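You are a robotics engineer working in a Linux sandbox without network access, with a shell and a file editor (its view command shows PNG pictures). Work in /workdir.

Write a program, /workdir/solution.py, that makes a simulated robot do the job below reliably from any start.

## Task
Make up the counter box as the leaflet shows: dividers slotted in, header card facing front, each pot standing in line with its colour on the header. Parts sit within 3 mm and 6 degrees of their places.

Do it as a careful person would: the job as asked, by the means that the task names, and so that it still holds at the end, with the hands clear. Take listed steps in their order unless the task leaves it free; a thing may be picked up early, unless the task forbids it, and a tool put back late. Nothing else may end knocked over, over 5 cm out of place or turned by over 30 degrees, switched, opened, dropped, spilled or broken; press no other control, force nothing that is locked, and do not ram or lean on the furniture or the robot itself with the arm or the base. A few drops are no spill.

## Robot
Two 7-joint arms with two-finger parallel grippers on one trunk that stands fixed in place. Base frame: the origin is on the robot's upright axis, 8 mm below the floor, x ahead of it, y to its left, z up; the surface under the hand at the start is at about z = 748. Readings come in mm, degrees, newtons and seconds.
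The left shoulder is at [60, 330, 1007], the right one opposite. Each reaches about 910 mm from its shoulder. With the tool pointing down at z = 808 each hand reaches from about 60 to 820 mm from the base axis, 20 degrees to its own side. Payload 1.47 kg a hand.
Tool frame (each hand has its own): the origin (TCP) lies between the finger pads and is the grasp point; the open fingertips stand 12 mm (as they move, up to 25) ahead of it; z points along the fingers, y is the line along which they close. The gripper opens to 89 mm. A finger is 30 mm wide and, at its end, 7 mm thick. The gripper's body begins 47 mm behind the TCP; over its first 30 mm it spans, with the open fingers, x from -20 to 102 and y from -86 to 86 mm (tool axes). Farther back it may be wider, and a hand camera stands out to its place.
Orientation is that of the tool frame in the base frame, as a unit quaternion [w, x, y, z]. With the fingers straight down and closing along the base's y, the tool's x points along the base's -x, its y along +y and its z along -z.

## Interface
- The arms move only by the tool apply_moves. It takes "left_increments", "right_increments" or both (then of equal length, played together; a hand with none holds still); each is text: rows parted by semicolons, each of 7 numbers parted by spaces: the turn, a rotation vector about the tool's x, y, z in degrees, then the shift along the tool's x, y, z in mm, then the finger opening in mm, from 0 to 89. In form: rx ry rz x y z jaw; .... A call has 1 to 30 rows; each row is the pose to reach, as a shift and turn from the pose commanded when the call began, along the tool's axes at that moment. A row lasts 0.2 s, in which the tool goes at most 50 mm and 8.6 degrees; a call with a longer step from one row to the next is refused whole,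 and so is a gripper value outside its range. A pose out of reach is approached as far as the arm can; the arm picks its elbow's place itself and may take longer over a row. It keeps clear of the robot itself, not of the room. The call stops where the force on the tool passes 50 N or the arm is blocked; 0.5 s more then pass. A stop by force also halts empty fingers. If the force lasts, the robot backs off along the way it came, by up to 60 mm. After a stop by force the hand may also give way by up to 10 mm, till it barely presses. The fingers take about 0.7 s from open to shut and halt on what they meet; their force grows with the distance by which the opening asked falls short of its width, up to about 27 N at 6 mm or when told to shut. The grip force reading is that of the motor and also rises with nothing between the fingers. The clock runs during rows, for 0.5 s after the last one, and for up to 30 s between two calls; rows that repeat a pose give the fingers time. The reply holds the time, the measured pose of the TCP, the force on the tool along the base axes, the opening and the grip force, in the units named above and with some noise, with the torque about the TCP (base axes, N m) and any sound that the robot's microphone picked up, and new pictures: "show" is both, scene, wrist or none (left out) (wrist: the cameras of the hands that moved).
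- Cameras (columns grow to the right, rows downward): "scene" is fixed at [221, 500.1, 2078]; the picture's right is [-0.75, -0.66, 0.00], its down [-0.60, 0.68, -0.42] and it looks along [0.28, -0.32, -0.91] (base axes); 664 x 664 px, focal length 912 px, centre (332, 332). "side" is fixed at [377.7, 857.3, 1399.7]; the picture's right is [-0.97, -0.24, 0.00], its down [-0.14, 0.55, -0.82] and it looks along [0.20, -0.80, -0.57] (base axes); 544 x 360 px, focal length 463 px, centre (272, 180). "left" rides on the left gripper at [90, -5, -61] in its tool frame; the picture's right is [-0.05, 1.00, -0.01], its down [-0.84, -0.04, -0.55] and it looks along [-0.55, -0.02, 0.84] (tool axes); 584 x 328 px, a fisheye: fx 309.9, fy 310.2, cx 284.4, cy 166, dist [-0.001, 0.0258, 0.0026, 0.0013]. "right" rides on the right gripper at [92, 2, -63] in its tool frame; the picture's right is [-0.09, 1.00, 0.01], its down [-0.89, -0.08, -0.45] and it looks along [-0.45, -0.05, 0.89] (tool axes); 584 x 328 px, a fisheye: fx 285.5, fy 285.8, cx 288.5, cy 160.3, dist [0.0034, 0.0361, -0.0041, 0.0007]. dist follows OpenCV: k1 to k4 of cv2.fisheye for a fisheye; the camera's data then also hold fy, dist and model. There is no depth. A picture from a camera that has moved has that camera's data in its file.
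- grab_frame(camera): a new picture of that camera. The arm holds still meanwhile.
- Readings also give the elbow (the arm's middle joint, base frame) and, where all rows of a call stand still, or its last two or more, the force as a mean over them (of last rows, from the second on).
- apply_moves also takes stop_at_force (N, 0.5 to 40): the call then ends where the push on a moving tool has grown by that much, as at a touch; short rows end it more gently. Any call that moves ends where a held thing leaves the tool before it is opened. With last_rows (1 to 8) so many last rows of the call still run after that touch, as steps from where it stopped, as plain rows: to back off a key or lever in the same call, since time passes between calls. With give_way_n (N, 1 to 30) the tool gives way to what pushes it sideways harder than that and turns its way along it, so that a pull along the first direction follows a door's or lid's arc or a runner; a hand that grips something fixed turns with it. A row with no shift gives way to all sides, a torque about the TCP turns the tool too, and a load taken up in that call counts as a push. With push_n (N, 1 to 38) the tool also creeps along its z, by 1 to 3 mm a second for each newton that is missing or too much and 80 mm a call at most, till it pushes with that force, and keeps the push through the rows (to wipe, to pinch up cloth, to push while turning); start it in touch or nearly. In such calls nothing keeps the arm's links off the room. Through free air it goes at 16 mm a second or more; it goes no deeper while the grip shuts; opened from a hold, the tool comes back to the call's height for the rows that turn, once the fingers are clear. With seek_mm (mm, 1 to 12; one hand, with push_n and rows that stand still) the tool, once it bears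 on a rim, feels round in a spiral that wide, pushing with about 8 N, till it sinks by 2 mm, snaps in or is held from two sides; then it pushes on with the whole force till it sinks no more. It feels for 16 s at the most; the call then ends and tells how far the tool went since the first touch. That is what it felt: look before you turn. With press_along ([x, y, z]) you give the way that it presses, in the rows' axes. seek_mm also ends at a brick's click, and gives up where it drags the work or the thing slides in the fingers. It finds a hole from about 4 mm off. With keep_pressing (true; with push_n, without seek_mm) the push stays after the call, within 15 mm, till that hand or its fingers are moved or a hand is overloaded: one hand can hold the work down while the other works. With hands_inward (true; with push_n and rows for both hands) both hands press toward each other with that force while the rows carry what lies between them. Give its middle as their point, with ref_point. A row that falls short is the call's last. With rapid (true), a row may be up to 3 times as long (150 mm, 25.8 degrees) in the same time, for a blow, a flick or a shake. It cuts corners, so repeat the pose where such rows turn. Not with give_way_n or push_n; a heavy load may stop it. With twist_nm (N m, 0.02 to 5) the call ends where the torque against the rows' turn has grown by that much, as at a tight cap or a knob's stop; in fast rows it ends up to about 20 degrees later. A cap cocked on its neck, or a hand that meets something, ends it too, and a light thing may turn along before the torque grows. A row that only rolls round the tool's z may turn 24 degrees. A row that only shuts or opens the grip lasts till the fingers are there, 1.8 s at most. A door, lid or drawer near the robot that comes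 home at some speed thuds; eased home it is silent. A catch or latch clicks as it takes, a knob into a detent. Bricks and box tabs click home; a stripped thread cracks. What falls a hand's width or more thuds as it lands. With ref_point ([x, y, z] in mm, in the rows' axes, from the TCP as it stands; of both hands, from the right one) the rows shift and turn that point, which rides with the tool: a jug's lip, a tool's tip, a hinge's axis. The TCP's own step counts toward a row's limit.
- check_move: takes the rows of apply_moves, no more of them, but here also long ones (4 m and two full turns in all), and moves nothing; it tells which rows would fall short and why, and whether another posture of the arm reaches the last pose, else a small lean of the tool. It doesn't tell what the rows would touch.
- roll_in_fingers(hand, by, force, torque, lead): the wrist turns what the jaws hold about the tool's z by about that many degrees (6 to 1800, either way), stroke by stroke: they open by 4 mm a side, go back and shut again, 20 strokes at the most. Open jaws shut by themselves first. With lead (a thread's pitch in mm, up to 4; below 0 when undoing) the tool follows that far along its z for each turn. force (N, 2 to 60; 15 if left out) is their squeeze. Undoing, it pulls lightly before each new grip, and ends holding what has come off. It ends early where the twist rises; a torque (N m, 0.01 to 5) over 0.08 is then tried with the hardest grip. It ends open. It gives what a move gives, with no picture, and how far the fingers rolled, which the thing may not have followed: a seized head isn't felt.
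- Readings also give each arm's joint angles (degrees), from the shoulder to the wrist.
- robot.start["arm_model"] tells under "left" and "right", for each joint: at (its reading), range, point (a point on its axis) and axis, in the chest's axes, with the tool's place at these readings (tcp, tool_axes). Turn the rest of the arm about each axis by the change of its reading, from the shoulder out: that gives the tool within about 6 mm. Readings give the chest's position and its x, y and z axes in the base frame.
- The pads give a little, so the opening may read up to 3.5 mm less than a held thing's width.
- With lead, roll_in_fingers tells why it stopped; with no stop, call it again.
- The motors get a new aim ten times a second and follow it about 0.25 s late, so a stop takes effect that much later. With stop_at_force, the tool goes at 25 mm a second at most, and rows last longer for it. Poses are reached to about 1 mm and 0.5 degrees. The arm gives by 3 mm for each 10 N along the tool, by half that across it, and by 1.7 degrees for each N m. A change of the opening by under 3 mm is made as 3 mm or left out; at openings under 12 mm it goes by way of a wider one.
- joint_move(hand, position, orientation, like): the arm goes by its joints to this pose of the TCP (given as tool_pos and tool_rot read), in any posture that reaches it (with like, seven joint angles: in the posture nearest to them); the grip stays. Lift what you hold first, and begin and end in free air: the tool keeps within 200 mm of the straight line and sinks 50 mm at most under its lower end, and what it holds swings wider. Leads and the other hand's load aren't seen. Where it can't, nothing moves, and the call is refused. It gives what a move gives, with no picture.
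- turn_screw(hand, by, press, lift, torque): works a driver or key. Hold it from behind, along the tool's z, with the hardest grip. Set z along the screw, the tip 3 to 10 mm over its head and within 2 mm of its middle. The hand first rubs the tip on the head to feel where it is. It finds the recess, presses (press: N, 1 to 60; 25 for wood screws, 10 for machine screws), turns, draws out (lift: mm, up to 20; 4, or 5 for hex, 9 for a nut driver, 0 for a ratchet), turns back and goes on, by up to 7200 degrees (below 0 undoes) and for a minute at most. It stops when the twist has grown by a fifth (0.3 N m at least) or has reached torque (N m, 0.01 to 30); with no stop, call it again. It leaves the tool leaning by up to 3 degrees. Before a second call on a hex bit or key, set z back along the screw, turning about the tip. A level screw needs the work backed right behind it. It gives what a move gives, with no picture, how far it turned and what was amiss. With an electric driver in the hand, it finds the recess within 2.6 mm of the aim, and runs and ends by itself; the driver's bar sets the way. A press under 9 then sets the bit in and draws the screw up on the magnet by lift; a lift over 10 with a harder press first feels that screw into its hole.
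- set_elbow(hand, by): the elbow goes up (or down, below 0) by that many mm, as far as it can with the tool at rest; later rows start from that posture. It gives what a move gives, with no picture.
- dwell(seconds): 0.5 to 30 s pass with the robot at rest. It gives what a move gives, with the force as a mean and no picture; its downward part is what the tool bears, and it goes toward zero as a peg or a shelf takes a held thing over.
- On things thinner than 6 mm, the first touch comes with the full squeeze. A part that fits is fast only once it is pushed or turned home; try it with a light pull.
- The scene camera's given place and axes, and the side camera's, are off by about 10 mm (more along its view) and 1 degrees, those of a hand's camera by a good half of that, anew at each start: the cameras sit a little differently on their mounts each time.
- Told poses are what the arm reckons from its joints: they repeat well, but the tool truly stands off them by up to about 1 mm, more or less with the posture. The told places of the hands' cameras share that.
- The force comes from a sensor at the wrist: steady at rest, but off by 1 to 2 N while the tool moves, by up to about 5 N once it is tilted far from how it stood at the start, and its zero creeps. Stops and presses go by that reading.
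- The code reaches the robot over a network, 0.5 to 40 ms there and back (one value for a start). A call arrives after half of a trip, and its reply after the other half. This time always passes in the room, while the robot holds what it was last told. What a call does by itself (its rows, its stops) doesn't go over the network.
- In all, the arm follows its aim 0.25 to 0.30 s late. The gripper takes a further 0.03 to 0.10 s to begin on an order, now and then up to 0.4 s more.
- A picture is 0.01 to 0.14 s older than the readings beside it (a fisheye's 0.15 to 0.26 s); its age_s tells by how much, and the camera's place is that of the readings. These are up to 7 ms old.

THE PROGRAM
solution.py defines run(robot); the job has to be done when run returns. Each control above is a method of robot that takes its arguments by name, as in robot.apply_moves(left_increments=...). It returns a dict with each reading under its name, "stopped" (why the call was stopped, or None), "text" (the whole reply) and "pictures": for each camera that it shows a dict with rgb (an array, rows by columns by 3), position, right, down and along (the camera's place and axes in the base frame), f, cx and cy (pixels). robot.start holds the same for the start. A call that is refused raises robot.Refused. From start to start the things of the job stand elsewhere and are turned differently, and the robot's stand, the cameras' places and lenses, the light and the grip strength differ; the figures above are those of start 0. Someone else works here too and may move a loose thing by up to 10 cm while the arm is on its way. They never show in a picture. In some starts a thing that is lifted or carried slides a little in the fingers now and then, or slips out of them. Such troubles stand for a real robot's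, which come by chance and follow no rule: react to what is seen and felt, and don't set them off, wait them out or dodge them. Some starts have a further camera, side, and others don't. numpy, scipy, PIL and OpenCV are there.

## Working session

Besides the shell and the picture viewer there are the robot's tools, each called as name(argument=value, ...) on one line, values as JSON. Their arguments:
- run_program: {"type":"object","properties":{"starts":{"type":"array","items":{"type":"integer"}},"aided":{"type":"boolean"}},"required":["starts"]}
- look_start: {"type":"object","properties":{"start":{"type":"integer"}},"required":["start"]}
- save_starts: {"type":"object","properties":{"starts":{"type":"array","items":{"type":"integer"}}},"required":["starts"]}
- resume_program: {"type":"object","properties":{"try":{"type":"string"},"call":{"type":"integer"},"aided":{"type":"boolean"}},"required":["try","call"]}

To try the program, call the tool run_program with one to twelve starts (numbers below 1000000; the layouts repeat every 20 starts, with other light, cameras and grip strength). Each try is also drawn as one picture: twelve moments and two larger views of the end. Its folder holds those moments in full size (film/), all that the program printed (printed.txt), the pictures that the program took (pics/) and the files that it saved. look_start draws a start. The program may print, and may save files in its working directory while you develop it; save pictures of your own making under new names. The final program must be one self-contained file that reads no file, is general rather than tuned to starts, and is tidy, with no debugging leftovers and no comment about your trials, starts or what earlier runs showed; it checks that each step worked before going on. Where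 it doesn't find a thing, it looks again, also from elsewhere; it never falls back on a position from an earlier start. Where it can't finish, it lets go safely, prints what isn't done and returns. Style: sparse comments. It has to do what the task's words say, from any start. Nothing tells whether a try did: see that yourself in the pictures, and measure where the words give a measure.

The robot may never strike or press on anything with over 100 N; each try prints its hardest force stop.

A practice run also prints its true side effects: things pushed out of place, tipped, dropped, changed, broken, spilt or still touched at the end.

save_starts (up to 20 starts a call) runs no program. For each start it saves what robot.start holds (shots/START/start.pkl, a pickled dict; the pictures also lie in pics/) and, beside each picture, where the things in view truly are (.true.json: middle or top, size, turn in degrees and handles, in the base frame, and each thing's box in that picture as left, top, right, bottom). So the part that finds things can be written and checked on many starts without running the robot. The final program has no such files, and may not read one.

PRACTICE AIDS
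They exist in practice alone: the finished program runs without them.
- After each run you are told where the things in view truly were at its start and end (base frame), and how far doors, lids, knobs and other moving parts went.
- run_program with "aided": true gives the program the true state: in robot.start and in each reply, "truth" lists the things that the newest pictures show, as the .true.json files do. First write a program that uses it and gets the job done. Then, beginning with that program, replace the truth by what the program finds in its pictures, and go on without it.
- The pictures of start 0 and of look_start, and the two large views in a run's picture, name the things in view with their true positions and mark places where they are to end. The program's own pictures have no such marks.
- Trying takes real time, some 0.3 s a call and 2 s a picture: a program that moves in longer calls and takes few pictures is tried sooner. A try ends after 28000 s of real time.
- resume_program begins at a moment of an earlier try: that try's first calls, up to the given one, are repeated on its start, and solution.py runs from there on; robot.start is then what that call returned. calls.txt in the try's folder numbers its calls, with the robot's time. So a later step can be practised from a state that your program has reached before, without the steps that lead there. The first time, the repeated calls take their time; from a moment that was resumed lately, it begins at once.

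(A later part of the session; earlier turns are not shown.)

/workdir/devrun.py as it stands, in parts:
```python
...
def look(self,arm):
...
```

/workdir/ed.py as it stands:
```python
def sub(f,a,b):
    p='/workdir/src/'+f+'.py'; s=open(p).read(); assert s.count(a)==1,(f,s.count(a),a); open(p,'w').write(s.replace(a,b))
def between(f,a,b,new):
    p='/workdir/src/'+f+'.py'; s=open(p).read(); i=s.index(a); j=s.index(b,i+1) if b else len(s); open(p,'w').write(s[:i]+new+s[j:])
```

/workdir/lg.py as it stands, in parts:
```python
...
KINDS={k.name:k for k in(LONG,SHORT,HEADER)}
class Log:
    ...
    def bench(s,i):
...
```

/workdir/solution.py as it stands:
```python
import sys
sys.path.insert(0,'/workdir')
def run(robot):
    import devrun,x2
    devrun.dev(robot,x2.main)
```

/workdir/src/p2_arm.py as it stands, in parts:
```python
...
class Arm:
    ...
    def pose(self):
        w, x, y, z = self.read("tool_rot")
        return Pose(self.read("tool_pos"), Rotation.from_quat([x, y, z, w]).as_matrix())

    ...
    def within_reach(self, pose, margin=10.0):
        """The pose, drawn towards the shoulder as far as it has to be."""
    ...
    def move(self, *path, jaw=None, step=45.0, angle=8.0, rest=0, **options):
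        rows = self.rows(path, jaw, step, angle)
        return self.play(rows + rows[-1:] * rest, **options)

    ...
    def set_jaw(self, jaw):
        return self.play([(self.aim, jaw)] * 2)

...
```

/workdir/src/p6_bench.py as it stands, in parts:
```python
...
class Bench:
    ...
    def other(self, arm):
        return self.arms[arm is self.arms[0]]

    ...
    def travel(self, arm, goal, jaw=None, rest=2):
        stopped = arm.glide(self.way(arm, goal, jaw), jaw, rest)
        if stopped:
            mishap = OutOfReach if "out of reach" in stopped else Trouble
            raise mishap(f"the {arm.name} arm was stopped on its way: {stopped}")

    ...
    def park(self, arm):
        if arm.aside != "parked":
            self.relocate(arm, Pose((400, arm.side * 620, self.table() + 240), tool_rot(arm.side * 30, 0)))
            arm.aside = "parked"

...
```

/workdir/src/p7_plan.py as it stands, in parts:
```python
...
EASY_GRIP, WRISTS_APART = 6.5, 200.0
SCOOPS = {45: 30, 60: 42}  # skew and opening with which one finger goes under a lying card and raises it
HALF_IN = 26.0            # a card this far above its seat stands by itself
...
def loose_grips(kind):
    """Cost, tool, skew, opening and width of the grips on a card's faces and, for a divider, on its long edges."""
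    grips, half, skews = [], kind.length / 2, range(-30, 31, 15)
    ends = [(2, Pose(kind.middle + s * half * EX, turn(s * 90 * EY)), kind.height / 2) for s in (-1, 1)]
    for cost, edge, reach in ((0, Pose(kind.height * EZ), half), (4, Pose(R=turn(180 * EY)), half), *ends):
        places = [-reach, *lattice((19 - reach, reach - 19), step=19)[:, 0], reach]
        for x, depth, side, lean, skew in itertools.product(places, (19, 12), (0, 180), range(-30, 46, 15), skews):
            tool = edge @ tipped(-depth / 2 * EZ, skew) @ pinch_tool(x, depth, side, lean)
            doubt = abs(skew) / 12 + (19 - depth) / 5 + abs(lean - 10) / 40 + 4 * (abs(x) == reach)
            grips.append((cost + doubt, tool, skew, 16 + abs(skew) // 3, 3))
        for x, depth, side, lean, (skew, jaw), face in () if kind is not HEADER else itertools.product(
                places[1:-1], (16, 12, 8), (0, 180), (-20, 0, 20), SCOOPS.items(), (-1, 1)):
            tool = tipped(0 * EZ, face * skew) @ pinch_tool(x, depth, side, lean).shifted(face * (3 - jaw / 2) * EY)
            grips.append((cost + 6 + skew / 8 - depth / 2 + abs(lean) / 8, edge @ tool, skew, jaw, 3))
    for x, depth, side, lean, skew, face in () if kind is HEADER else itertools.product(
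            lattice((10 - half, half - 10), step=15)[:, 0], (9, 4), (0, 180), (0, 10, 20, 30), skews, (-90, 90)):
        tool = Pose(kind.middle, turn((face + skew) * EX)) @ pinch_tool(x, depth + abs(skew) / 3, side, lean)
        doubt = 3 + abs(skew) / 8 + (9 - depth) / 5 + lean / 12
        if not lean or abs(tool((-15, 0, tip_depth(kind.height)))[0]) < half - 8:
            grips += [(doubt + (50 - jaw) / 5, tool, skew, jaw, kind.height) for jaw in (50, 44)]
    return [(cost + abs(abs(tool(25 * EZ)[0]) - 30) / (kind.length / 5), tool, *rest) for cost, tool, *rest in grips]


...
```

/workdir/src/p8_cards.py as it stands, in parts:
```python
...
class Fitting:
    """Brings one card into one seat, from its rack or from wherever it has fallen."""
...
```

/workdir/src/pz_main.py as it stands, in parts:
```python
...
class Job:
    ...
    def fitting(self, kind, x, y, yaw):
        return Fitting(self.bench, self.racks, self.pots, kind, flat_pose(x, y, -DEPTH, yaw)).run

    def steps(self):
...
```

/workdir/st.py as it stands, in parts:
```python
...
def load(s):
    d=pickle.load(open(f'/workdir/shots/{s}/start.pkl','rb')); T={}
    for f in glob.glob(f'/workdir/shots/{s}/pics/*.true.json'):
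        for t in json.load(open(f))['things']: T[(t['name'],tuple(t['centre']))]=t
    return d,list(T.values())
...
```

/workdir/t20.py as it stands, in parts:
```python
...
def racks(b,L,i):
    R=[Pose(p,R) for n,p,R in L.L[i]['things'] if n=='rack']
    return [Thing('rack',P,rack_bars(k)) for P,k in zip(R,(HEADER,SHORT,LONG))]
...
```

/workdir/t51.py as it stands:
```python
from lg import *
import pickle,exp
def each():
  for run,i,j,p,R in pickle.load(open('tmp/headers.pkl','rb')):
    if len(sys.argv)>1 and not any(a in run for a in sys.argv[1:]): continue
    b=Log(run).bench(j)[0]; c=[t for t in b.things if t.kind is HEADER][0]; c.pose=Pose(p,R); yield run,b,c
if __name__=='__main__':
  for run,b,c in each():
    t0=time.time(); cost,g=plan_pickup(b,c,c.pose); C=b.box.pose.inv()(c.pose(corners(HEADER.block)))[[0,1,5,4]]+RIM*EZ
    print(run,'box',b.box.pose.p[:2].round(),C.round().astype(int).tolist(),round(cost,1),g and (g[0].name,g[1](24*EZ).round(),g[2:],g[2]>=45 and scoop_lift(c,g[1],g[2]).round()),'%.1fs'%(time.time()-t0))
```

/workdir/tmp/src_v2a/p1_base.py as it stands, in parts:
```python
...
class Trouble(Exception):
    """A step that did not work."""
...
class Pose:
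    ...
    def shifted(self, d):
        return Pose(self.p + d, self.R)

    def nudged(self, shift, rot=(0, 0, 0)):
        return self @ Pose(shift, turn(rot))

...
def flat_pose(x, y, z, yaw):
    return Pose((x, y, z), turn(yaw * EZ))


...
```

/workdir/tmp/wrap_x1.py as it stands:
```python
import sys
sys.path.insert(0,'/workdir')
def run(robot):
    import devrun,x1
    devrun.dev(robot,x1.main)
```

```bash
cd /workdir && for s in 171 172 173 174 175 176; do echo == $s; grep "TEST\|TROUBLE\|rescue\|Stopped\|##\|missed" runs/031_start$s/out.txt | grep -v "test drop\|pic \|stops so far" | cut -c1-110 | uniq | head -36; done; tail -32 runs/031_start174/out.txt | cut -c1-170
```

```text
== 171
TEST drop 1
   rescue: card at [735. 149. 773.] 95 68
   rescue plan right tips [ 44.   2. 107.] z [ 0.8   0.02 -0.6 ] (15, 21, 3)
   ## call 492 check_move None  {'left hand would fall short': 'row 28, 29 (row 28: joint 7 at its end (1 is a
   ## call 493 check_move None  {'left hand would fall short': 'row 15, 16 (row 15: joint 7 at its end (1 is a
   ## call 494 check_move None  {'left hand would fall short': 'row 15, 16, 17 (row 15: joint 7 at its end (1 
   ## call 495 check_move None  {'left hand would fall short': 'row 15, 16 (row 15: joint 7 at its end (1 is a
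   ## call 496 check_move None  {'left hand would fall short': 'row 28, 29 (row 28: joint 7 at its end (1 is a
   ## call 497 check_move None  {'left hand would fall short': 'row 15, 16, 17 (row 15: joint 7 at its end (1 
TEST drop 2
   rescue: card at [725. 112. 779.] 100 65
   rescue plan right tips [ 44.   2. 107.] z [ 0.76  0.07 -0.65] (15, 21, 3)
   ## call 620 check_move None  {'left hand would fall short': 'row 15, 16 (row 15: joint 7 at its end (1 is a
   ## call 621 check_move None  {'left hand would fall short': 'row 28, 29 (row 28: joint 7 at its end (1 is a
   ## call 622 check_move None  {'left hand would fall short': 'row 15, 16, 17 (row 15: joint 7 at its end (1 
   ## call 623 check_move None  {'left hand would fall short': 'row 15, 16 (row 15: joint 7 at its end (1 is a
   ## call 624 check_move None  {'left hand would fall short': 'row 28, 29 (row 28: joint 7 at its end (1 is a
   ## call 625 check_move None  {'left hand would fall short': 'row 15, 16, 17 (row 15: joint 7 at its end (1 
TEST drop 3
   rescue: card at [733. 103. 779.] 95 66
   rescue plan right tips [ 62.   2. 107.] z [ 0.78 -0.01 -0.63] (15, 21, 3)
   ## call 748 check_move None  {'left hand would fall short': 'row 28, 29 (row 28: joint 7 at its end (1 is a
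   ## call 749 check_move None  {'left hand would fall short': 'row 15, 16 (row 15: joint 7 at its end (1 is a
   ## call 750 check_move None  {'left hand would fall short': 'row 15, 16, 17 (row 15: joint 7 at its end (1 
   ## call 751 check_move None  {'left hand would fall short': 'row 15, 16 (row 15: joint 7 at its end (1 is a
   ## call 752 check_move None  {'left hand would fall short': 'row 28, 29 (row 28: joint 7 at its end (1 is a
   ## call 753 check_move None  {'left hand would fall short': 'row 15, 16, 17 (row 15: joint 7 at its end (1 
TEST drop 4
   rescue: card at [710.  66. 791.] 82 30
   rescue plan right tips [ 26.   0. 110.] z [ 0.51  0.19 -0.84] (0, 16, 3)
== 172
TROUBLE the green pot is not where it was
   ## call 314 apply_moves 426.2 stopped in row 4 (left hand): the held thing left the tool; the commanded pos
TROUBLE the purple pot slipped out of the fingers
   ## call 463 apply_moves 634.9 stopped in row 5 (left hand): the held thing left the tool; the commanded pos
TROUBLE the green pot slipped out of the fingers
   rescue plan purple pot [ 483. -293.  765.] axis [-0.16 -0.99  0.03] right 3.5 slant 60 jaw 58 tips [ 8.  0.
   rescue plan green pot [665. 298. 764.] axis [-0.03  1.    0.08] left 4.1 slant -45 jaw 58 tips [ 6. -0. 36.
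TEST drop 1
   rescue: card at [693. 175. 771.] 114 67
   rescue plan right tips [ 44.   1. 111.] z [ 0.8   0.07 -0.6 ] (15, 21, 3)
TEST drop 2
   rescue: card at [592.  91. 812.] 122 90
   rescue plan left tips [ 44.   3. 111.] z [ 0.84  0.23 -0.49] (30, 26, 3)
TEST drop 3
   rescue: card at [705. 171. 765.] 117 97
   rescue plan right tips [-113.    0.   54.] z [ 0.21  0.56 -0.8 ] (60, 42, 3)
   rescue scooped r t 1522.7 F [-0.6, -0.1, -0.1] gap 41.6 slack 14 [19, 56, 25, 46, 1, 50, 3] 
   missed r t 1524.0 F [-0.7, -0.3, 0.0] gap 0.0 slack 14 [19, 56, 25, 46, 1, 50, 3] 
TROUBLE the fingers missed the header card
   rescue: card at [693. 191. 764.] 117 96
   rescue plan left tips [124.  -7.  19.] z [ 0.09 -0.76 -0.64] (45, 30, 3)
   rescue scooped l t 1645.7 F [-1.6, 0.0, -0.9] gap 29.7 slack 84 [-25, 40, 19, 80, 40, 70, -11] 
   missed l t 1646.8 F [-1.5, 0.0, -0.8] gap 0.0 slack 84 [-25, 40, 19, 80, 40, 70, -11] 
TROUBLE the fingers missed the header card
   rescue: card at [705. 163. 765.] 115 97
   rescue plan left tips [120.  -3.  19.] z [ 0.4  -0.65 -0.65] (45, 30, 3)
   rescue scooped l t 1765.9 F [-1.9, -0.5, -1.0] gap 30.0 slack 162 [-25, 28, 26, 102, 54, 39, -21] 
   missed l t 1767.3 F [-1.9, -0.2, -1.1] gap 0.0 slack 163 [-25, 28, 26, 102, 54, 39, -21] 
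TROUBLE the fingers missed the header card
   rescue: card at [717. 139. 767.] 116 89
   rescue plan right tips [115.   2. 106.] z [ 0.63  0.31 -0.71] (45, 30, 3)
   rescue scooped r t 1888.4 F [-0.7, -0.1, -0.5] gap 30.0 slack 72 [49, 53, -8, 75, -38, 12, -33] 
   missed r t 1889.7 F [-0.8, -0.1, -0.2] gap 0.0 slack 72 [49, 53, -8, 75, -38, 12, -33] 
TROUBLE the fingers missed the header card
   rescue: card at [725. 144. 767.] 112 90
   rescue plan right tips [ 97.   2. 106.] z [ 0.65  0.27 -0.71] (45, 30, 3)
== 173
TROUBLE the purple pot is not where it was
TEST drop 1
   rescue: card at [742.  18. 774.] 88 65
   rescue plan right tips [ 27.   2. 107.] z [ 0.76 -0.06 -0.64] (15, 21, 3)
TEST drop 2
   rescue: card at [747.   1. 770.] 98 63
   rescue plan right tips [ 44.   1. 111.] z [ 0.74 -0.16 -0.65] (15, 21, 3)
   ## call 614 check_move None  {'left hand would fall short': 'row 15, 16, 17 (row 15: joint 7 at its end (1 
   ## call 615 check_move None  {'left hand would fall short': 'row 15, 16 (row 15: joint 7 at its end (1 is a
TEST drop 3
   rescue: card at [744. -11. 771.] 96 62
   rescue plan right tips [ 80.   0. 110.] z [ 0.87 -0.17 -0.46] (0, 16, 3)
TEST drop 4
   rescue: card at [746.  -4. 771.] 93 63
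   rescue plan right tips [ 80.   0. 106.] z [ 0.89  0.04 -0.46] (0, 16, 3)
== 174
TEST drop 1
   rescue: card at [774. -52. 774.] 85 69
   rescue plan right tips [ 27.   2. 107.] z [ 0.81 -0.09 -0.58] (15, 21, 3)
TEST drop 2
   rescue: card at [722. -91. 792.] 77 45
   rescue plan right tips [ 27.   0. 106.] z [ 0.68 -0.16 -0.71] (0, 16, 3)
TEST drop 3
   rescue: card at [723. -94. 791.] 77 45
   rescue plan right tips [ 27.   0. 106.] z [ 0.69 -0.16 -0.71] (0, 16, 3)
TEST drop 4
   rescue: card at [723. -93. 790.] 78 45
   rescue plan right tips [ 27.   0. 106.] z [ 0.69 -0.15 -0.71] (0, 16, 3)
   rescue plan red pot [ 674. -106.  782.] axis [0. 0. 1.] left 5.6 slant 30 jaw 58 tips [ 0. -0. 50.] z [ 0.3
== 175
TEST drop 1
   rescue: card at [747. 170. 772.] 89 67
   rescue plan right tips [ 26.   1. 111.] z [ 0.77  0.23 -0.6 ] (15, 21, 3)
TEST drop 2
   rescue: card at [633.  82. 810.] 88 89
   rescue plan right tips [ 62.   5. 108.] z [ 0.86 -0.03 -0.51] (30, 26, 3)
TEST drop 3
   rescue: card at [748. 107. 771.] 95 66
   rescue plan right tips [ 80.   2. 107.] z [ 0.77  0.07 -0.63] (15, 21, 3)
TEST drop 4
   rescue: card at [756.  74. 769.] 94 67
   rescue plan right tips [115.   2. 107.] z [ 0.78  0.06 -0.62] (15, 21, 3)
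== 176
   ## call 293 apply_moves 395.3 stopped in row 8 (right hand): the held thing left the tool; the commanded po
TROUBLE the purple pot slipped out of the fingers
   rescue plan purple pot [ 495. -349.  759.] axis [-0.15 -0.99  0.04] right 3.0 slant 60 jaw 58 tips [ 8.  0.
   ## call 433 apply_moves 611.6 stopped in row 10 (right hand): the held thing left the tool; the commanded p
TROUBLE the purple pot slipped out of the fingers
   rescue plan purple pot [ 527. -276.  757.] axis [ 0.66 -0.75  0.11] right 2.4 slant 60 jaw 58 tips [ 8.  0.
TEST drop 1
   rescue: card at [734. 104. 774.] 85 58
   rescue plan right tips [ 27.   0. 106.] z [ 0.84 -0.08 -0.53] (0, 16, 3)
TEST drop 2
   rescue: card at [633.  54. 793.] 85 90
   rescue plan right tips [ 26.   3. 111.] z [ 0.83 -0.01 -0.55] (30, 26, 3)
TEST drop 3
   rescue: card at [710.  79. 786.] 85 44
   rescue plan right tips [ 27.   0. 106.] z [ 0.69 -0.07 -0.72] (0, 16, 3)
TEST drop 4
   rescue: card at [639.  85. 785.] 86 90
   rescue plan right tips [ 26.   3. 111.] z [ 0.84  0.03 -0.54] (30, 26, 3)
   rescue plan gold pot [653. -54. 777.] axis [0. 0. 1.] right 5.6 slant 45 jaw 58 tips [ 3. -2. 48.] z [ 0.61
   missed r t 1607.7 F [0.4, -1.0, -1.6] gap 58.1 slack 173 [73, 43, -42, 105, -45, 28, 114] 
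TROUBLE the fingers missed the gold pot
   lowered -2.3 l t 1316.8 F [-0.4, -0.2, -0.3] gap 36.5 slack 94 [46, 47, -13, 84, 31, 21, -29] stopped in row 8 (left hand): the force on the tool changed by as much
   pic 191 put l call 911 t 1319.4 [47, 39, -15, 91, 30, 22, -28]
      lock left (72, array([ 0.39, -0.32, -0.67]), array([-0.01, -0.07,  0.06]))
      placed red pot [ 2.18 -0.96  0.  ]
  pot left red pot [ 26.5 106. ]
   pic 192 take l call 913 t 1321.8 [58, 43, -26, 89, 27, 22, -5]
      hover [ 0.11 -0.6   0.  ]
   pic 193 put l call 920 t 1329.3 [48, 40, -16, 84, 26, 28, -24]
      in hand [-1.06 -0.73 -3.26]
      lock left (57, array([ 1.36, -0.66, -0.11]), array([ 0.25,  0.73, -0.18]))
   lowered -3.5 l t 1338.1 F [-0.4, -0.7, -0.3] gap 36.5 slack 93 [46, 47, -13, 83, 31, 21, -28] stopped in row 8 (left hand): the force on the tool changed by as much
   pic 194 put l call 930 t 1340.7 [47, 39, -15, 91, 29, 22, -27]
      lock left (73, array([ 0.47, -0.51, -1.02]), array([ 0.04, -0.14,  0.07]))
      placed red pot [ 2.1  -0.54  0.  ]
   pic 195 views_round r call 936 t 1350.0 [57, 20, -16, 113, -55, 66, 127]
   pic 196 views_round r call 940 t 1354.8 [30, -2, -19, 133, -6, 22, 9]
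   pic 197 views_round r call 943 t 1359.1 [-47, 19, 32, 119, 57, 55, -123]
      lock right (78, array([-0.13,  0.13, -0.06]), array([ 0.05, -0.04,  0.15]))
      lock right (137, array([ 0.39, -0.21, -0.03]), array([-0.04,  0.08,  0.07]))
      lock right (109, array([ 0.44, -0.45, -0.24]), array([0.04, 0.05, 0.04]))
      placed red pot [ 2.03 -0.36  0.  ] [ 2.03 -0.27  0.  ] [ 2.18 -0.34 -0.  ]
      placed red pot [ 0.07  0.93 -0.  ] [0.05 1.07 0.  ] [-0.14  1.12  0.  ]
      placed gold pot [0.77 0.43 0.  ] [-0.56  1.59  0.  ] [0.34 0.68 0.  ]
      placed green pot [0.45 0.54 0.  ] [0.2  1.46 0.  ] [0.26 0.92 0.  ]
      placed blue pot [0.15 1.02 0.  ] [-0.45  0.58  0.  ] [-0.19  1.24  0.  ]
      placed blue pot [-0.08  0.01  0.  ] [ 0.04 -0.49  0.  ] [0.51 0.47 0.  ]
      placed purple pot [-0.03  0.98  0.  ] [-0.87  0.49  0.  ] [0.1  1.45 0.  ]
      placed purple pot [-1.57  0.41 -0.  ] [-1.48 -0.54  0.  ] [-1.2   0.22  0.  ]
      placed gold pot [0.16 0.42 0.  ] [0.26 1.46 0.  ] [0.2  0.76 0.  ]
      placed green pot [0.3  0.37 0.  ] [0.23 0.33 0.  ] [0.53 0.22 0.  ]
The counter box is made up.
END ok GOOD long 0.2 short 0.4 head 1.8 pot 3.0 pots 10
```

```bash
cd /workdir && awk '/TEST drop 3/{p=1} p' runs/031_start172/out.txt | grep "grasp short\|hover\|TRUE new head\|scooped\|rescue plan" | cut -c1-150 | head -30; python - <<'E'
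import glob,re,numpy as np
pairs=[];allo=[]
for f in sorted(glob.glob('runs/0[123]*/out.txt')):
    if int(f[5:8])<15: continue
    last=None;cur=None
    for l in open(f):
        m=re.match(r'  pot (\w+) (\w+) pot \[(.*)\]',l)
        if m: cur=m.group(1),m.group(3)
        m=re.match(r'\s+placed \w+ pot \[([^\]]*)\]\s*$',l)
        if m and cur:
            o=np.array(m.group(1).split(),float)[:2]; allo.append(o)
            if last and last[0]==cur: pairs.append((f[5:17],last[1],o))
            last=(cur,o);cur=None
A=np.array(allo);print(len(A),A.mean(0),A.std(0),np.percentile(np.linalg.norm(A,axis=1),[50,90,99]))
for p in pairs[-25:]: print(*p)
E
```

```text
   TRUE new header card [706. 170. 767.] yaw -63.0 tilt 97 [746.0, 787.0] in box [120. 179. -27.]
   rescue plan right tips [-113.    0.   54.] z [ 0.21  0.56 -0.8 ] (60, 42, 3)
      hover [-0.69  0.77  0.54]
   rescue scooped r t 1522.7 F [-0.6, -0.1, -0.1] gap 41.6 slack 14 [19, 56, 25, 46, 1, 50, 3] 
   TRUE new header card [695. 190. 765.] yaw -63.0 tilt 97 [746.0, 784.0] in box [110. 200. -29.]
   rescue plan left tips [124.  -7.  19.] z [ 0.09 -0.76 -0.64] (45, 30, 3)
      hover [ 1.07 -1.21  1.  ]
   rescue scooped l t 1645.7 F [-1.6, 0.0, -0.9] gap 29.7 slack 84 [-25, 40, 19, 80, 40, 70, -11] 
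   TRUE new header card [706. 163. 767.] yaw -65.0 tilt 98 [746.0, 787.0] in box [120. 172. -27.]
   rescue plan left tips [120.  -3.  19.] z [ 0.4  -0.65 -0.65] (45, 30, 3)
      hover [ 0.55 -0.26  1.23]
   rescue scooped l t 1765.9 F [-1.9, -0.5, -1.0] gap 30.0 slack 162 [-25, 28, 26, 102, 54, 39, -21] 
   TRUE new header card [718. 139. 767.] yaw -64.0 tilt 90 [766.0, 769.0] in box [131. 148. -27.]
   rescue plan right tips [115.   2. 106.] z [ 0.63  0.31 -0.71] (45, 30, 3)
      hover [-0.81  0.66 -1.47]
   rescue scooped r t 1888.4 F [-0.7, -0.1, -0.5] gap 30.0 slack 72 [49, 53, -8, 75, -38, 12, -33] 
   TRUE new header card [725. 145. 767.] yaw -68.0 tilt 90 [766.0, 769.0] in box [138. 154. -27.]
   rescue plan right tips [ 97.   2. 106.] z [ 0.65  0.27 -0.71] (45, 30, 3)
      hover [-1.07  0.85 -1.03]
   rescue scooped r t 2010.4 F [-1.0, -0.2, -0.1] gap 29.7 slack 59 [48, 56, -8, 69, -38, 16, -31] 
   TRUE new header card [736. 154. 767.] yaw -75.0 tilt 90 [766.0, 769.0] in box [149. 162. -27.]
   rescue plan right tips [ 62.   2. 106.] z [ 0.68  0.19 -0.71] (45, 30, 3)
      hover [-0.63  0.27 -0.48]
   rescue scooped r t 2120.9 F [-1.2, 0.1, -0.7] gap 29.7 slack 45 [49, 59, -12, 64, -33, 20, -30] 
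   TRUE new header card [783. 168. 767.] yaw -72.0 tilt 90 [766.0, 769.0] in box [197. 175. -27.]
   rescue plan left tips [ 62.   2. 106.] z [ 0.67  0.22 -0.71] (45, 30, 3)
      hover [ 0.99 -0.4  -0.24]
   rescue scooped l t 2240.0 F [-1.3, -0.5, -0.7] gap 30.0 slack 181 [45, 40, -40, 108, -39, 2, -12] 
   TRUE new header card [796. 173. 767.] yaw -76.0 tilt 90 [766.0, 769.0] in box [210. 179. -27.]
   rescue plan left tips [ 44.   2. 106.] z [ 0.69  0.17 -0.71] (45, 30, 3)
523 [0.07007648 0.22294455] [0.6408664  0.78724568] [0.73430239 1.52847068 2.78352636]
021_start241 [-1.58 -1.96] [-1.98 -1.51]
021_start241 [-1.98 -1.51] [-1.03 -1.14]
021_start265 [-0.51  1.74] [-0.6   0.06]
022_start111 [ 0.94 -1.49] [ 0.65 -0.54]
022_start122 [-0.3   1.86] [ 0.18 -0.34]
025_start143 [ 0.82 -1.84] [ 0.63 -0.88]
025_start143 [0.9  1.38] [ 0.79 -0.02]
025_start149 [-0.59  1.54] [-1.19  1.38]
025_start149 [-1.19  1.38] [-0.51 -0.01]
029_start160 [0.9  1.58] [-0.39  0.2 ]
029_start165 [0.76 1.5 ] [-0.17 -0.87]
029_start165 [-1.15 -1.6 ] [-0.72  0.14]
029_start166 [-0.64  1.61] [0.31 0.96]
029_start166 [ 1.47 -0.79] [-0.19 -0.07]
030_start162 [ 2.04 -1.24] [-0.25 -0.93]
030_start163 [1.05 1.27] [ 0.14 -0.22]
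030_start169 [-1.23  1.04] [-0.39 -0.74]
031_start171 [ 1.8 -0. ] [ 0.29 -0.16]
031_start172 [-0.55  1.54] [-0.35 -0.46]
031_start174 [0.41 1.58] [0.55 0.72]
031_start174 [1.4  1.24] [1.02 0.42]
031_start174 [1.92 0.74] [ 2.18 -0.96]
031_start174 [ 2.18 -0.96] [ 2.1  -0.54]
031_start175 [ 1.6  -0.33] [1.71 0.  ]
031_start175 [1.71 0.  ] [1.27 0.81]
```

```bash
cd /workdir && cat lg.py; cat exp.py; grep -l resume *.py; ls runs/031_start172; grep -n "TEST drop 3" -A3 runs/031_start172/out.txt; grep -n "missed r t 1889" -A3 runs/031_start172/out.txt | cut -c1-120;  grep -n "missed l t 1767" -A3 runs/031_start172/out.txt | cut -c1-120
```

```text
from st import *
import time,types
class FR:
    def __init__(s,d): s.start=d
def load_log(run):
    L=pickle.load(open(f'/workdir/runs/{run}/log.pkl','rb')); meta=L[-1]; rb=FR(meta['start'])
    arms={h:Arm(rb,h) for h in('left','right')}
    V=[]
    for p in L[:-1]:
        if p['cam'] in arms:
            a=arms[p['cam']]; pp,R,g=p['arms'][a.name]; q=Rotation.from_matrix(R).as_quat()
            a.reply={f'{a.name}_tool_pos':pp,f'{a.name}_tool_rot':[q[3],*q[:3]],f'{a.name}_finger_gap':g}
            v=View(p,a)
        else: v=View(p)
        v.tag=p['tag']; v.cam=p['cam']; v.log=p; V.append(v)
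    return V,arms,meta
def draw(v,pts,scale=2,col=(255,0,255),im=None,uv=False):
    if im is None: im=cv2.resize(v.rgb[...,::-1].astype(np.uint8),None,fx=scale,fy=scale,interpolation=cv2.INTER_CUBIC)
    for u in (pts if uv else v.project(pts)):
        if np.abs(u).max()<2000: cv2.circle(im,tuple(np.rint(((u+.5)*scale-.5)*16).astype(int)),14,col,-1,cv2.LINE_AA,4)
    return im
def crop(v,pts,pts2=None,size=440):
    uv=v.project(pts); c=(uv.min(0)+uv.max(0))/2; sc=int(np.clip(size/(np.ptp(uv,axis=0).max()+25),1,6)); im=draw(v,pts,sc)
    if pts2 is not None: draw(v,pts2,sc,(0,255,0),im)
    return cv2.getRectSubPix(im,(size,size*2//3),tuple(c*sc))
def sheet(ims,n=2,name='tmp/a.png'):
    h=max(i.shape[0] for i in ims); w=max(i.shape[1] for i in ims)
    ims=[np.pad(i,((0,h-i.shape[0]),(0,w-i.shape[1]),(0,0))) for i in ims]; ims+=[ims[0]*0]*(-len(ims)%n)
    cv2.imwrite('/workdir/'+name,np.vstack([np.hstack(ims[i:i+n]) for i in range(0,len(ims),n)]))

KINDS={k.name:k for k in(LONG,SHORT,HEADER)}
class Log:
    def __init__(s,run):
        s.L=pickle.load(open((glob.glob(f'/workdir/runs/{run}/log.pkl') or glob.glob(f'/workdir/runs/{run}*/log.pkl'))[0],'rb')); s.start=s.L[-1]['start']
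    def __len__(s): return len(s.L)-1
    def bench(s,i):
        p=dict(s.L[i]); p['rgb']=cv2.imdecode(p['rgb'],1); b=Bench(FR(s.start))
        for a in b.arms:
            pp,R,g=p['arms'][a.name]; q=Rotation.from_matrix(R).as_quat()
            a.reply={f'{a.name}_tool_pos':pp,f'{a.name}_tool_rot':[q[3],*q[:3]],f'{a.name}_finger_gap':g}
            if a.name in p['hold']: a.hold=Pose(*p['hold'][a.name])
            later=[q for q in s.L[i:-1] if q['cam']==a.name and q['box']] or [q for q in s.L[:-1] if q['cam']==a.name and q['box']]
            a.board=.37
            if later: a.mount=later[0]['mount']; a.box=b.box.pose=Pose(*later[0]['box'])
            if a.name==p['cam']: arm=a
        for n,pp,R in p['things']:
            if n in KINDS: b.things.append(Thing(n,Pose(pp,R),[KINDS[n].block],KINDS[n]))
            elif n=='rack':
                k=[HEADER,SHORT,LONG][sum(t.name=='rack' for t in b.things)]; b.things.append(Thing(n,Pose(pp,R),rack_bars(k)))
            elif 'pot' in n: b.things.append(Thing(n,Pose(pp,R),POT,n.split()[0]))
        v=View(p,arm); v.tag=p['tag']; v.truth=p['truth']
        return b,v
    def view(s,i): return s.bench(i)[1]
    def img(s,i,scale=1.5):
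        v=s.view(i); im=draw(v,np.zeros((0,3)),scale); cv2.putText(im,f'{i} {v.tag} {v.arm.name}',(3,14),0,.5,(0,255,255)); return im
if __name__=='__main__':
    L=Log(sys.argv[1]); ids=[int(i) for i in sys.argv[2:]]; sheet([L.img(i,1.4 if len(ids)<7 else 1) for i in ids],2 if len(ids)<7 else 3)
import sys,pickle,glob
sys.path.insert(0,'/workdir')
for f in sorted(glob.glob('/workdir/src/p*.py')):
    exec(compile(open(f).read(),f,'exec'),globals())
np.set_printoptions(precision=2,suppress=True,linewidth=200)
LOG=[]
def say(a,tag=''):
    r=a.reply; p=a.pose
    extra={k:v for k,v in r.items() if not k.startswith(('left_','right_','chest')) and k not in('text','clock','stopped','truth','pictures','arm_model') and 'allow a turn' not in k and not k.startswith('stopped')}
    print(tag,a.name[0],r['clock'],p.p,'err',p.p-a.aim.p,'F',a.read('wrist_force'),'T',a.read('torque'),'gap',a.gap,a.read('finger_force'),'slack %.0f'%a.slack(p),[int(j) for j in a.read('joint angles')],(r['stopped'] or '')[:90],extra or '')
def snap(robot,cam,tag='',arms=()):
    r=robot.grab_frame(camera=cam); p=dict(r['pictures'][cam]); p.update(tag=tag,cam=cam,truth=r.get('truth'),arms={a.name:(a.pose.p,a.pose.R,a.gap) for a in arms}); LOG.append(p); return p
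def truth(robot,name,cam='side'):
    t=snap(robot,cam,name)['truth']
    print('   TRUTH',name,[([int(c) for c in x['centre']],x['yaw'],x['tilt'],x['foot_top_z']) for x in t if name in x['name']])
def save(): pickle.dump(LOG,open('log.pkl','wb'))
calls.txt
film
film.png
log.pkl
out.txt
pics
printed.txt
solution.py
587:TEST drop 3
588-TROUBLE test drop
589-   pic 194 views_round l call 916 t 1409.6 [-23, 19, 32, 119, 73, 51, -127]
590-   TRUE new header card [706. 170. 767.] yaw -63.0 tilt 97 [746.0, 787.0] in box [120. 179. -27.]
719:   missed r t 1889.7 F [-0.8, -0.1, -0.2] gap 0.0 slack 72 [49, 53, -8, 75, -38, 12, -33] 
720-TROUBLE the fingers missed the header card
721-   pic 270 views_round r call 1231 t 1898.3 [73, 40, -17, 83, -49, 78, 120]
722-   TRUE new header card [725. 145. 767.] yaw -68.0 tilt 90 [766.0, 769.0] in box [138. 154. -27.]
682:   missed l t 1767.3 F [-1.9, -0.2, -1.1] gap 0.0 slack 163 [-25, 28, 26, 102, 54, 39, -21] 
683-TROUBLE the fingers missed the header card
684-   pic 251 views_round l call 1152 t 1774.1 [-32, 21, 42, 119, 70, 48, -126]
685-   TRUE new header card [718. 139. 767.] yaw -64.0 tilt 90 [766.0, 769.0] in box [131. 148. -27.]
```

```bash
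cd /workdir && cat > x3.py <<'E'
"""resume rig: goes on with a card rescue from a logged picture; tmp/x3.json lists [run, pic, kind name]"""
from devrun import *
import json,lg
def main(robot):
    for run,i,name in json.load(open('/workdir/tmp/x3.json')):
        L=lg.Log(run); p=L.L[i]
        if np.linalg.norm(p['arms'][p['cam']][0]-robot.start[p['cam']+'_tool_pos'])<.5: break
    else: raise SystemExit('no such moment')
    old=L.bench(i)[0]; now=dict(robot.start); robot.start=L.start; job=Job(robot); b=job.bench; b.things=old.things; b.box.pose=old.box.pose
    for a,o in zip(b.arms,old.arms): a.reply=now; a.aim,a.jaw=a.pose,min(a.gap,OPEN); a.mount,a.box,a.board=o.mount,o.box,o.board
    for r,t in zip(job.racks.values(),[t for t in b.things if t.name=='rack']): r.base=t; r.waiting={}
    job.pots.order=list(HUES); k=lg.KINDS[name]
    f=Fitting(b,job.racks,job.pots,k,flat_pose(CHANNEL*(k is HEADER),0,-DEPTH,90)); f.card=[t for t in b.things if t.kind is k][0]
    job.steps=lambda:[('card',f.run,3)]; job.run()
E
sed 's/x1/x3/g' tmp/wrap_x1.py > tmp/wrap_x3.py; cp tmp/wrap_x3.py solution.py
echo '[["031_start172",194,"header card"],["031_start172",251,"header card"]]' > tmp/x3.json; cat st.py | head -20
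python - <<'E'
from ed import *
sub('p7_plan','places[1:-1], (16, 12, 8), (0, 180)','places[1:-1], (20, 15, 11), (0, 180)')
sub('p7_plan','face * (3 - jaw / 2) * EY','face * (6.5 - jaw / 2) * EY')
sub('p7_plan','{45: 30, 60: 42}','{45: 38, 60: 54}')
sub('p7_plan','cost + 6 + skew / 8 - depth / 2','cost + 8 + skew / 8 - depth / 2')
E
python t51.py 111 166 167 030_start161 164 029_start165
```

```text
from exp import *
import json
def load(s):
    d=pickle.load(open(f'/workdir/shots/{s}/start.pkl','rb')); T={}
    for f in glob.glob(f'/workdir/shots/{s}/pics/*.true.json'):
        for t in json.load(open(f))['things']: T[(t['name'],tuple(t['centre']))]=t
    return d,list(T.values())
if __name__=='__main__':
    S={}
    for s in range(20):
        d,T=load(s)
        for cam,p in d['pictures'].items():
            v=View(p)
            def add(k,X):
                uv=v.project(np.array([X],float))
                if v.inside(uv)[0]:
                    S.setdefault(k,[]).append([v.sample(i,uv,cv2.INTER_NEAREST)[0] for i in (v.hue,v.sat,v.value)])
            for t in T:
                c=np.array(t['centre'])
                if cam in('left','right'):
022_start111 box [632. -18.] [[225, 19, 38], [102, -4, 39], [53, 257, 1], [176, 280, 0]] 13.6 ('right', array([-109.,    2.,   54.]), (60, 54, 3), array([ -8.,  85., 181.])) 1.1s
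029_start165 box [585.  24.] [[202, 64, 25], [323, 83, 2], [280, 348, 0], [159, 328, 23]] 9.2 ('left', array([-115.,   -5.,   23.]), (45, 38, 3), array([18.,  4., 58.])) 0.2s
029_start166 box [ 593. -161.] [[288, 94, 19], [181, 29, 20], [43, 259, 21], [150, 323, 20]] 8.9 ('left', array([ 80.,   2., 100.]), (60, 54, 3), array([27., 13., 76.])) 0.2s
029_start167 box [607.   3.] [[194, 76, 2], [70, 84, 14], [89, 352, 12], [213, 343, -1]] inf None 0.1s
030_start161 box [625.   3.] [[234, 91, 39], [122, 38, 29], [9, 279, 4], [122, 333, 14]] 18.8 ('right', array([-114.,   -6.,   89.]), (60, 54, 3), array([-35.,  83., 188.])) 0.2s
030_start164 box [ 616. -101.] [[271, 47, 40], [161, -12, 29], [38, 224, 1], [147, 283, 12]] 17.2 ('right', array([-114.,   -6.,  106.]), (60, 54, 3), array([-37.,  82., 188.])) 0.2s
```

resume_program(try="runs/031_start172", call=1152, aided=true)

```text
start 172: the program ran to its end; ended at 1772 s after 1 calls; force stops 0; side effects: none; picture: runs/032_start172/film.png
truly, at the start (base frame, mm): long divider middle [712.0, -23.0, 771.0], turned 82.0 degrees; short divider middle [735.0, -200.0, 771.0], turned -172.0 degrees; short divider middle [740.0, -235.0, 771.0], turned -172.0 degrees; short divider middle [745.0, -271.0, 771.0], turned -172.0 degrees; short divider middle [750.0, -307.0, 771.0], turned -172.0 degrees; header card middle [775.0, 196.0, 814.0], turned -67.0 degrees; red bolt pot middle [599.0, 262.0, 775.0], turned -90.0 degrees; red bolt pot middle [621.0, -209.0, 775.0], turned -42.0 degrees; gold bolt pot middle [476.0, -154.0, 775.0], turned -26.0 degrees; gold bolt pot middle [430.0, 163.0, 775.0], turned 25.0 degrees; green bolt pot middle [443.0, 66.0, 775.0], turned 93.0 degrees; green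 bolt pot middle [674.0, 280.0, 775.0], turned 122.0 degrees; blue bolt pot middle [627.0, -295.0, 775.0], turned 132.0 degrees; blue bolt pot middle [613.0, 202.0, 775.0], turned -176.0 degrees; purple bolt pot middle [675.0, 217.0, 775.0], turned -153.0 degrees; purple bolt pot middle [486.0, -248.0, 775.0], turned -136.0 degrees
truly, at the end (base frame, mm): long divider middle [593.0, -13.0, 772.0], turned 92.0 degrees; short divider middle [591.0, 66.0, 772.0], turned -178.0 degrees; short divider middle [593.0, 14.0, 772.0], turned -178.0 degrees; short divider middle [594.0, -40.0, 772.0], turned -178.0 degrees; short divider middle [596.0, -93.0, 772.0], turned -178.0 degrees; header card middle [722.0, 136.0, 791.0], turned -75.0 degrees; red bolt pot middle [563.0, 92.0, 782.0], turned -138.0 degrees; red bolt pot middle [616.0, 92.0, 782.0], turned 15.0 degrees; gold bolt pot middle [618.0, 40.0, 782.0], turned -26.0 degrees; gold bolt pot middle [565.0, 38.0, 782.0], turned 25.0 degrees; green bolt pot middle [620.0, -12.0, 782.0], turned 35.0 degrees; green bolt pot middle [657.0, 250.0, 775.0], turned 112.0 degrees; blue bolt pot middle [621.0, -65.0, 782.0], turned 132.0 degrees; blue bolt pot middle [568.0, -67.0, 782.0], turned -131.0 degrees; purple bolt pot middle [623.0, -120.0, 782.0], turned -154.0 degrees; purple bolt pot middle [570.0, -122.0, 782.0], turned 58.0 degrees
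END SystemExit('no such moment') BAD long 0.6 short 0.8 head 164.4/46deg pot 265.1 pots 10
```

```bash
cd /workdir && cat > x4.py <<'E'
from devrun import *
N=[0]; rng=np.random.default_rng(0)
def drop(self,arm):
    """test rig: lays the header flat on the empty box"""
    N[0]+=1; b=self.bench; b.park(b.other(arm)); print('TEST holding',arm.gap)
    if N[0]>1:
        b.look(arm); arm.move(arm.aim.shifted(-50*EZ),step=10)
    else:
        P=b.box.pose.nudged((62,15,14),(0,0,90+15)).nudged((0,0,0),(-40,0,0)); b.travel(arm,arm.within_reach(P@arm.hold.inv()))
    thing,arm.load=arm.load,None; thing.pose=arm.pose@arm.hold; arm.set_jaw(17); arm.move(arm.within_reach(arm.aim.nudged(-50*EZ)),step=10)
    print('TEST drop',N[0]); raise Trouble('test drop')
Fitting.slot_in=Fitting.regrip=drop
_g=exp.loose_grips
def g(kind):
    s=rng.choice([45,60]); return [x for x in _g(kind) if x[2]==s and rng.random()<.3]
exp.loose_grips=g
def main(robot):
    global rng
    rng=np.random.default_rng(zlib.crc32(robot.start['pictures']['scene']['rgb'].tobytes()))
    job=Job(robot); steps=[s for s in job.steps() if 'finding' in s[0]]
    for s in steps: s[1]()
    f=job.fitting(HEADER,CHANNEL,0,90)
    for _ in range(5):
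        try: f()
        except Trouble as e: print('TROUBLE',e)
E
sed 's/x1/x4/g' tmp/wrap_x1.py > tmp/wrap_x4.py; cp tmp/wrap_x4.py solution.py
```

```text
(no output)
```

run_program(starts=[175,176], aided=true)

```text
start 175: the program ran to its end; ended at 383 s after 230 calls; force stops 0; side effects: none; picture: runs/033_start175/film.png
truly, at the start (base frame, mm): long divider middle [739.0, -31.0, 769.0], turned 85.0 degrees; short divider middle [746.0, -227.0, 769.0], turned 177.0 degrees; short divider middle [744.0, -262.0, 769.0], turned 177.0 degrees; short divider middle [742.0, -298.0, 769.0], turned 177.0 degrees; short divider middle [740.0, -334.0, 769.0], turned 177.0 degrees; header card middle [845.0, 159.0, 812.0], turned -95.0 degrees; red bolt pot middle [662.0, 254.0, 773.0], turned -110.0 degrees; red bolt pot middle [631.0, -222.0, 773.0], turned 113.0 degrees; gold bolt pot middle [473.0, -211.0, 773.0], turned -15.0 degrees; gold bolt pot middle [585.0, 260.0, 773.0], turned 12.0 degrees; green bolt pot middle [514.0, 115.0, 773.0], turned 55.0 degrees; green bolt pot middle [759.0, 299.0, 773.0], turned 89.0 degrees; blue bolt pot middle [625.0, -312.0, 773.0], turned -54.0 degrees; blue bolt pot middle [558.0, 211.0, 773.0], turned 174.0 degrees; purple bolt pot middle [738.0, 171.0, 773.0], turned -168.0 degrees; purple bolt pot middle [554.0, -245.0, 773.0], turned -145.0 degrees
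truly, at the end (base frame, mm): long divider middle [748.0, -31.0, 769.0], turned 85.0 degrees; short divider middle [746.0, -227.0, 769.0], turned 177.0 degrees; short divider middle [744.0, -262.0, 769.0], turned 177.0 degrees; short divider middle [742.0, -298.0, 769.0], turned 177.0 degrees; short divider middle [740.0, -334.0, 769.0], turned 177.0 degrees; header card middle [728.0, -10.0, 791.0], turned -83.0 degrees; red bolt pot middle [662.0, 254.0, 773.0], turned -110.0 degrees; red bolt pot middle [631.0, -222.0, 773.0], turned 113.0 degrees; gold bolt pot middle [473.0, -211.0, 773.0], turned -15.0 degrees; gold bolt pot middle [585.0, 260.0, 773.0], turned 12.0 degrees; green bolt pot middle [514.0, 115.0, 773.0], turned 55.0 degrees; green bolt pot middle [759.0, 299.0, 773.0], turned 89.0 degrees; blue bolt pot middle [625.0, -312.0, 773.0], turned -54.0 degrees; blue bolt pot middle [558.0, 211.0, 773.0], turned 174.0 degrees; purple bolt pot middle [738.0, 171.0, 773.0], turned -168.0 degrees; purple bolt pot middle [554.0, -245.0, 773.0], turned -145.0 degrees
END ok BAD long 249.3/1deg short 26.2 head 284.5/85deg pot 579.4 pots 10

start 176: the program ran to its end; ended at 409 s after 216 calls; force stops 0; side effects: none; picture: runs/033_start176/film.png
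truly, at the start (base frame, mm): long divider middle [754.0, -114.0, 766.0], turned 80.0 degrees; short divider middle [737.0, -349.0, 766.0], turned 166.0 degrees; short divider middle [728.0, -383.0, 766.0], turned 166.0 degrees; short divider middle [719.0, -418.0, 766.0], turned 166.0 degrees; short divider middle [711.0, -453.0, 766.0], turned 166.0 degrees; header card middle [821.0, 109.0, 809.0], turned -94.0 degrees; red bolt pot middle [682.0, 155.0, 770.0], turned -87.0 degrees; red bolt pot middle [610.0, -312.0, 770.0], turned -47.0 degrees; gold bolt pot middle [555.0, -305.0, 770.0], turned -24.0 degrees; gold bolt pot middle [499.0, 49.0, 770.0], turned 6.0 degrees; green bolt pot middle [468.0, 1.0, 770.0], turned -8.0 degrees; green bolt pot middle [708.0, 229.0, 770.0], turned 32.0 degrees; blue bolt pot middle [614.0, -402.0, 770.0], turned 94.0 degrees; blue bolt pot middle [618.0, 115.0, 770.0], turned 171.0 degrees; purple bolt pot middle [732.0, 95.0, 770.0], turned -178.0 degrees; purple bolt pot middle [432.0, -360.0, 770.0], turned -140.0 degrees
truly, at the end (base frame, mm): long divider middle [754.0, -114.0, 766.0], turned 80.0 degrees; short divider middle [737.0, -349.0, 766.0], turned 166.0 degrees; short divider middle [728.0, -383.0, 766.0], turned 166.0 degrees; short divider middle [719.0, -418.0, 766.0], turned 166.0 degrees; short divider middle [711.0, -453.0, 766.0], turned 166.0 degrees; header card middle [669.0, -106.0, 801.0], turned -87.0 degrees; red bolt pot middle [682.0, 155.0, 770.0], turned -87.0 degrees; red bolt pot middle [610.0, -312.0, 770.0], turned -47.0 degrees; gold bolt pot middle [555.0, -305.0, 770.0], turned -24.0 degrees; gold bolt pot middle [499.0, 49.0, 770.0], turned 6.0 degrees; green bolt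 pot middle [468.0, 1.0, 770.0], turned -8.0 degrees; green bolt pot middle [708.0, 229.0, 770.0], turned 32.0 degrees; blue bolt pot middle [614.0, -402.0, 770.0], turned 94.0 degrees; blue bolt pot middle [618.0, 115.0, 770.0], turned 171.0 degrees; purple bolt pot middle [732.0, 95.0, 770.0], turned -178.0 degrees; purple bolt pot middle [432.0, -360.0, 770.0], turned -140.0 degrees
END ok BAD long 288.3 short 26.1 head 329.4/61deg pot 623.4 pots 10
```

```bash
cd /workdir && for d in runs/033*; do echo == $d; grep "TEST\|TROUBLE\|rescue [ps]\|Stopped\|##\|missed\|TRUE\|gripped\|lifted\|grasp short" $d/out.txt | grep -v "test drop\|pic \|stops so far" | cut -c1-110 | uniq | head -36; done
```

```text
== runs/033_start175
TEST holding 2.9
TEST drop 1
   TRUE new header card [619. -23. 794.] yaw -80.0 tilt 90 [793.0, 796.0] in box [-5. -1.  1.]
   rescue plan left tips [ 44.   5. 102.] z [ 0.69  0.13 -0.71] (45, 38, 3)
   rescue scooped l t 189.4 F [0.6, 1.2, -0.7] gap 37.6 slack 230 [62, 23, -27, 117, -65, 25, 17] 
   gripped l t 190.8 F [0.7, 1.2, -0.6] gap 3.2 slack 230 [62, 23, -27, 117, -65, 25, 17] 
   lifted l t 193.1 F [0.5, 1.1, -1.0] gap 3.2 slack 228 [61, 17, -25, 117, -60, 29, 10] 
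TEST holding 3.2
   TRUE new header card [647. -19. 862.] yaw -80.0 tilt 57 [825.0, 898.0] in box [23.  5. 69.]
   ## call 115 apply_moves 194.8 stopped in row 5 (left hand): the held thing left the tool; the commanded pos
TROUBLE the header card slipped out of the fingers
   TRUE new header card [667. -16. 794.] yaw -81.0 tilt 90 [793.0, 796.0] in box [43.  9.  1.]
   rescue plan left tips [  9.   1. 106.] z [ 0.69  0.11 -0.71] (45, 38, 3)
   rescue scooped l t 256.8 F [0.4, 1.2, -0.7] gap 38.1 slack 174 [57, 31, -24, 104, -55, 24, 6] 
   gripped l t 258.2 F [1.1, 1.3, -0.4] gap 3.5 slack 175 [57, 31, -24, 104, -55, 24, 6] 
   lifted l t 260.5 F [0.5, 1.1, -0.9] gap 3.2 slack 171 [56, 26, -22, 104, -51, 28, 0] 
TEST holding 3.2
   TRUE hold header card [ -0.2  -4.5 -13.7] tilt 48
TEST drop 3
   TRUE new long divider [748. -31. 769.] yaw 85.0 tilt 0 [750.0, 788.0] in box [124.  -2. -24.]
   TRUE new header card [687. -13. 794.] yaw -83.0 tilt 90 [793.0, 796.0] in box [62. 13.  1.]
   rescue plan left tips [ -9.   1. 106.] z [ 0.69  0.09 -0.72] (45, 38, 3)
   rescue scooped l t 323.2 F [0.8, 1.0, -1.0] gap 38.1 slack 152 [56, 35, -25, 99, -48, 22, -2] 
   missed l t 324.6 F [0.9, 1.0, -0.7] gap 0.0 slack 153 [56, 35, -25, 99, -48, 22, -1] 
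TROUBLE the fingers missed the header card
   TRUE new header card [709. -11. 793.] yaw -85.0 tilt 86 [785.0, 801.0] in box [84. 16. -0.]
   rescue plan left tips [-44.   5. 102.] z [ 0.64  0.07 -0.76] (45, 38, 3)
   rescue scooped l t 379.7 F [1.2, 0.9, -0.6] gap 38.4 slack 106 [47, 41, -14, 87, -40, 28, -14] 
   missed l t 381.1 F [1.2, 1.0, -0.8] gap 0.0 slack 106 [47, 41, -14, 87, -40, 28, -14] 
TROUBLE the fingers missed the header card
== runs/033_start176
TEST holding 2.9
TEST drop 1
   TRUE new header card [ 626. -110.  791.] yaw -78.0 tilt 90 [790.0, 793.0] in box [ 7. -5.  2.]
   rescue plan left tips [ 80.   5. 102.] z [ 0.69  0.15 -0.71] (45, 38, 3)
   rescue scooped l t 184.1 F [0.2, -0.4, -0.3] gap 38.1 slack 189 [77, 33, -39, 110, -44, 24, 8] 
   missed l t 185.4 F [0.0, -0.6, -0.5] gap 0.0 slack 189 [77, 33, -39, 110, -44, 24, 8] 
TROUBLE the fingers missed the header card
   TRUE new header card [ 645. -108.  791.] yaw -84.0 tilt 90 [790.0, 793.0] in box [26. -0.  2.]
   rescue plan right tips [-62.   5. 102.] z [ 0.69  0.07 -0.72] (45, 38, 3)
   rescue scooped r t 260.1 F [0.1, -0.1, -0.8] gap 38.1 slack 298 [-3, 18, 15, 121, -117, 7, 28] 
   missed r t 261.4 F [0.0, 0.0, -1.1] gap 0.0 slack 298 [-3, 18, 15, 121, -117, 8, 27] 
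TROUBLE the fingers missed the header card
   TRUE new header card [ 665. -107.  803.] yaw -85.0 tilt 62 [757.0, 849.0] in box [46.  3. 14.]
   rescue plan left tips [ 27.   5. 102.] z [ 0.27  0.13 -0.95] (45, 38, 3)
   rescue scooped l t 332.5 F [0.4, -0.6, 0.2] gap 38.1 slack 35 [48, 48, -14, 60, -5, 64, -44] 
   missed l t 333.9 F [0.3, -0.4, -0.1] gap 0.0 slack 35 [48, 48, -14, 60, -5, 64, -44] 
TROUBLE the fingers missed the header card
   TRUE new header card [ 669. -106.  801.] yaw -87.0 tilt 61 [757.0, 845.0] in box [50.  4. 12.]
   rescue plan right tips [44.  7. 97.] z [ 0.01  0.1  -1.  ] (60, 54, 3)
   rescue scooped r t 405.1 F [-0.8, -0.1, -0.4] gap 53.7 slack 68 [18, 36, 5, 75, 1, 64, -70] 
   missed r t 406.7 F [-0.8, -0.3, -0.4] gap 0.0 slack 67 [18, 36, 5, 75, 1, 64, -70] 
TROUBLE the fingers missed the header card
```

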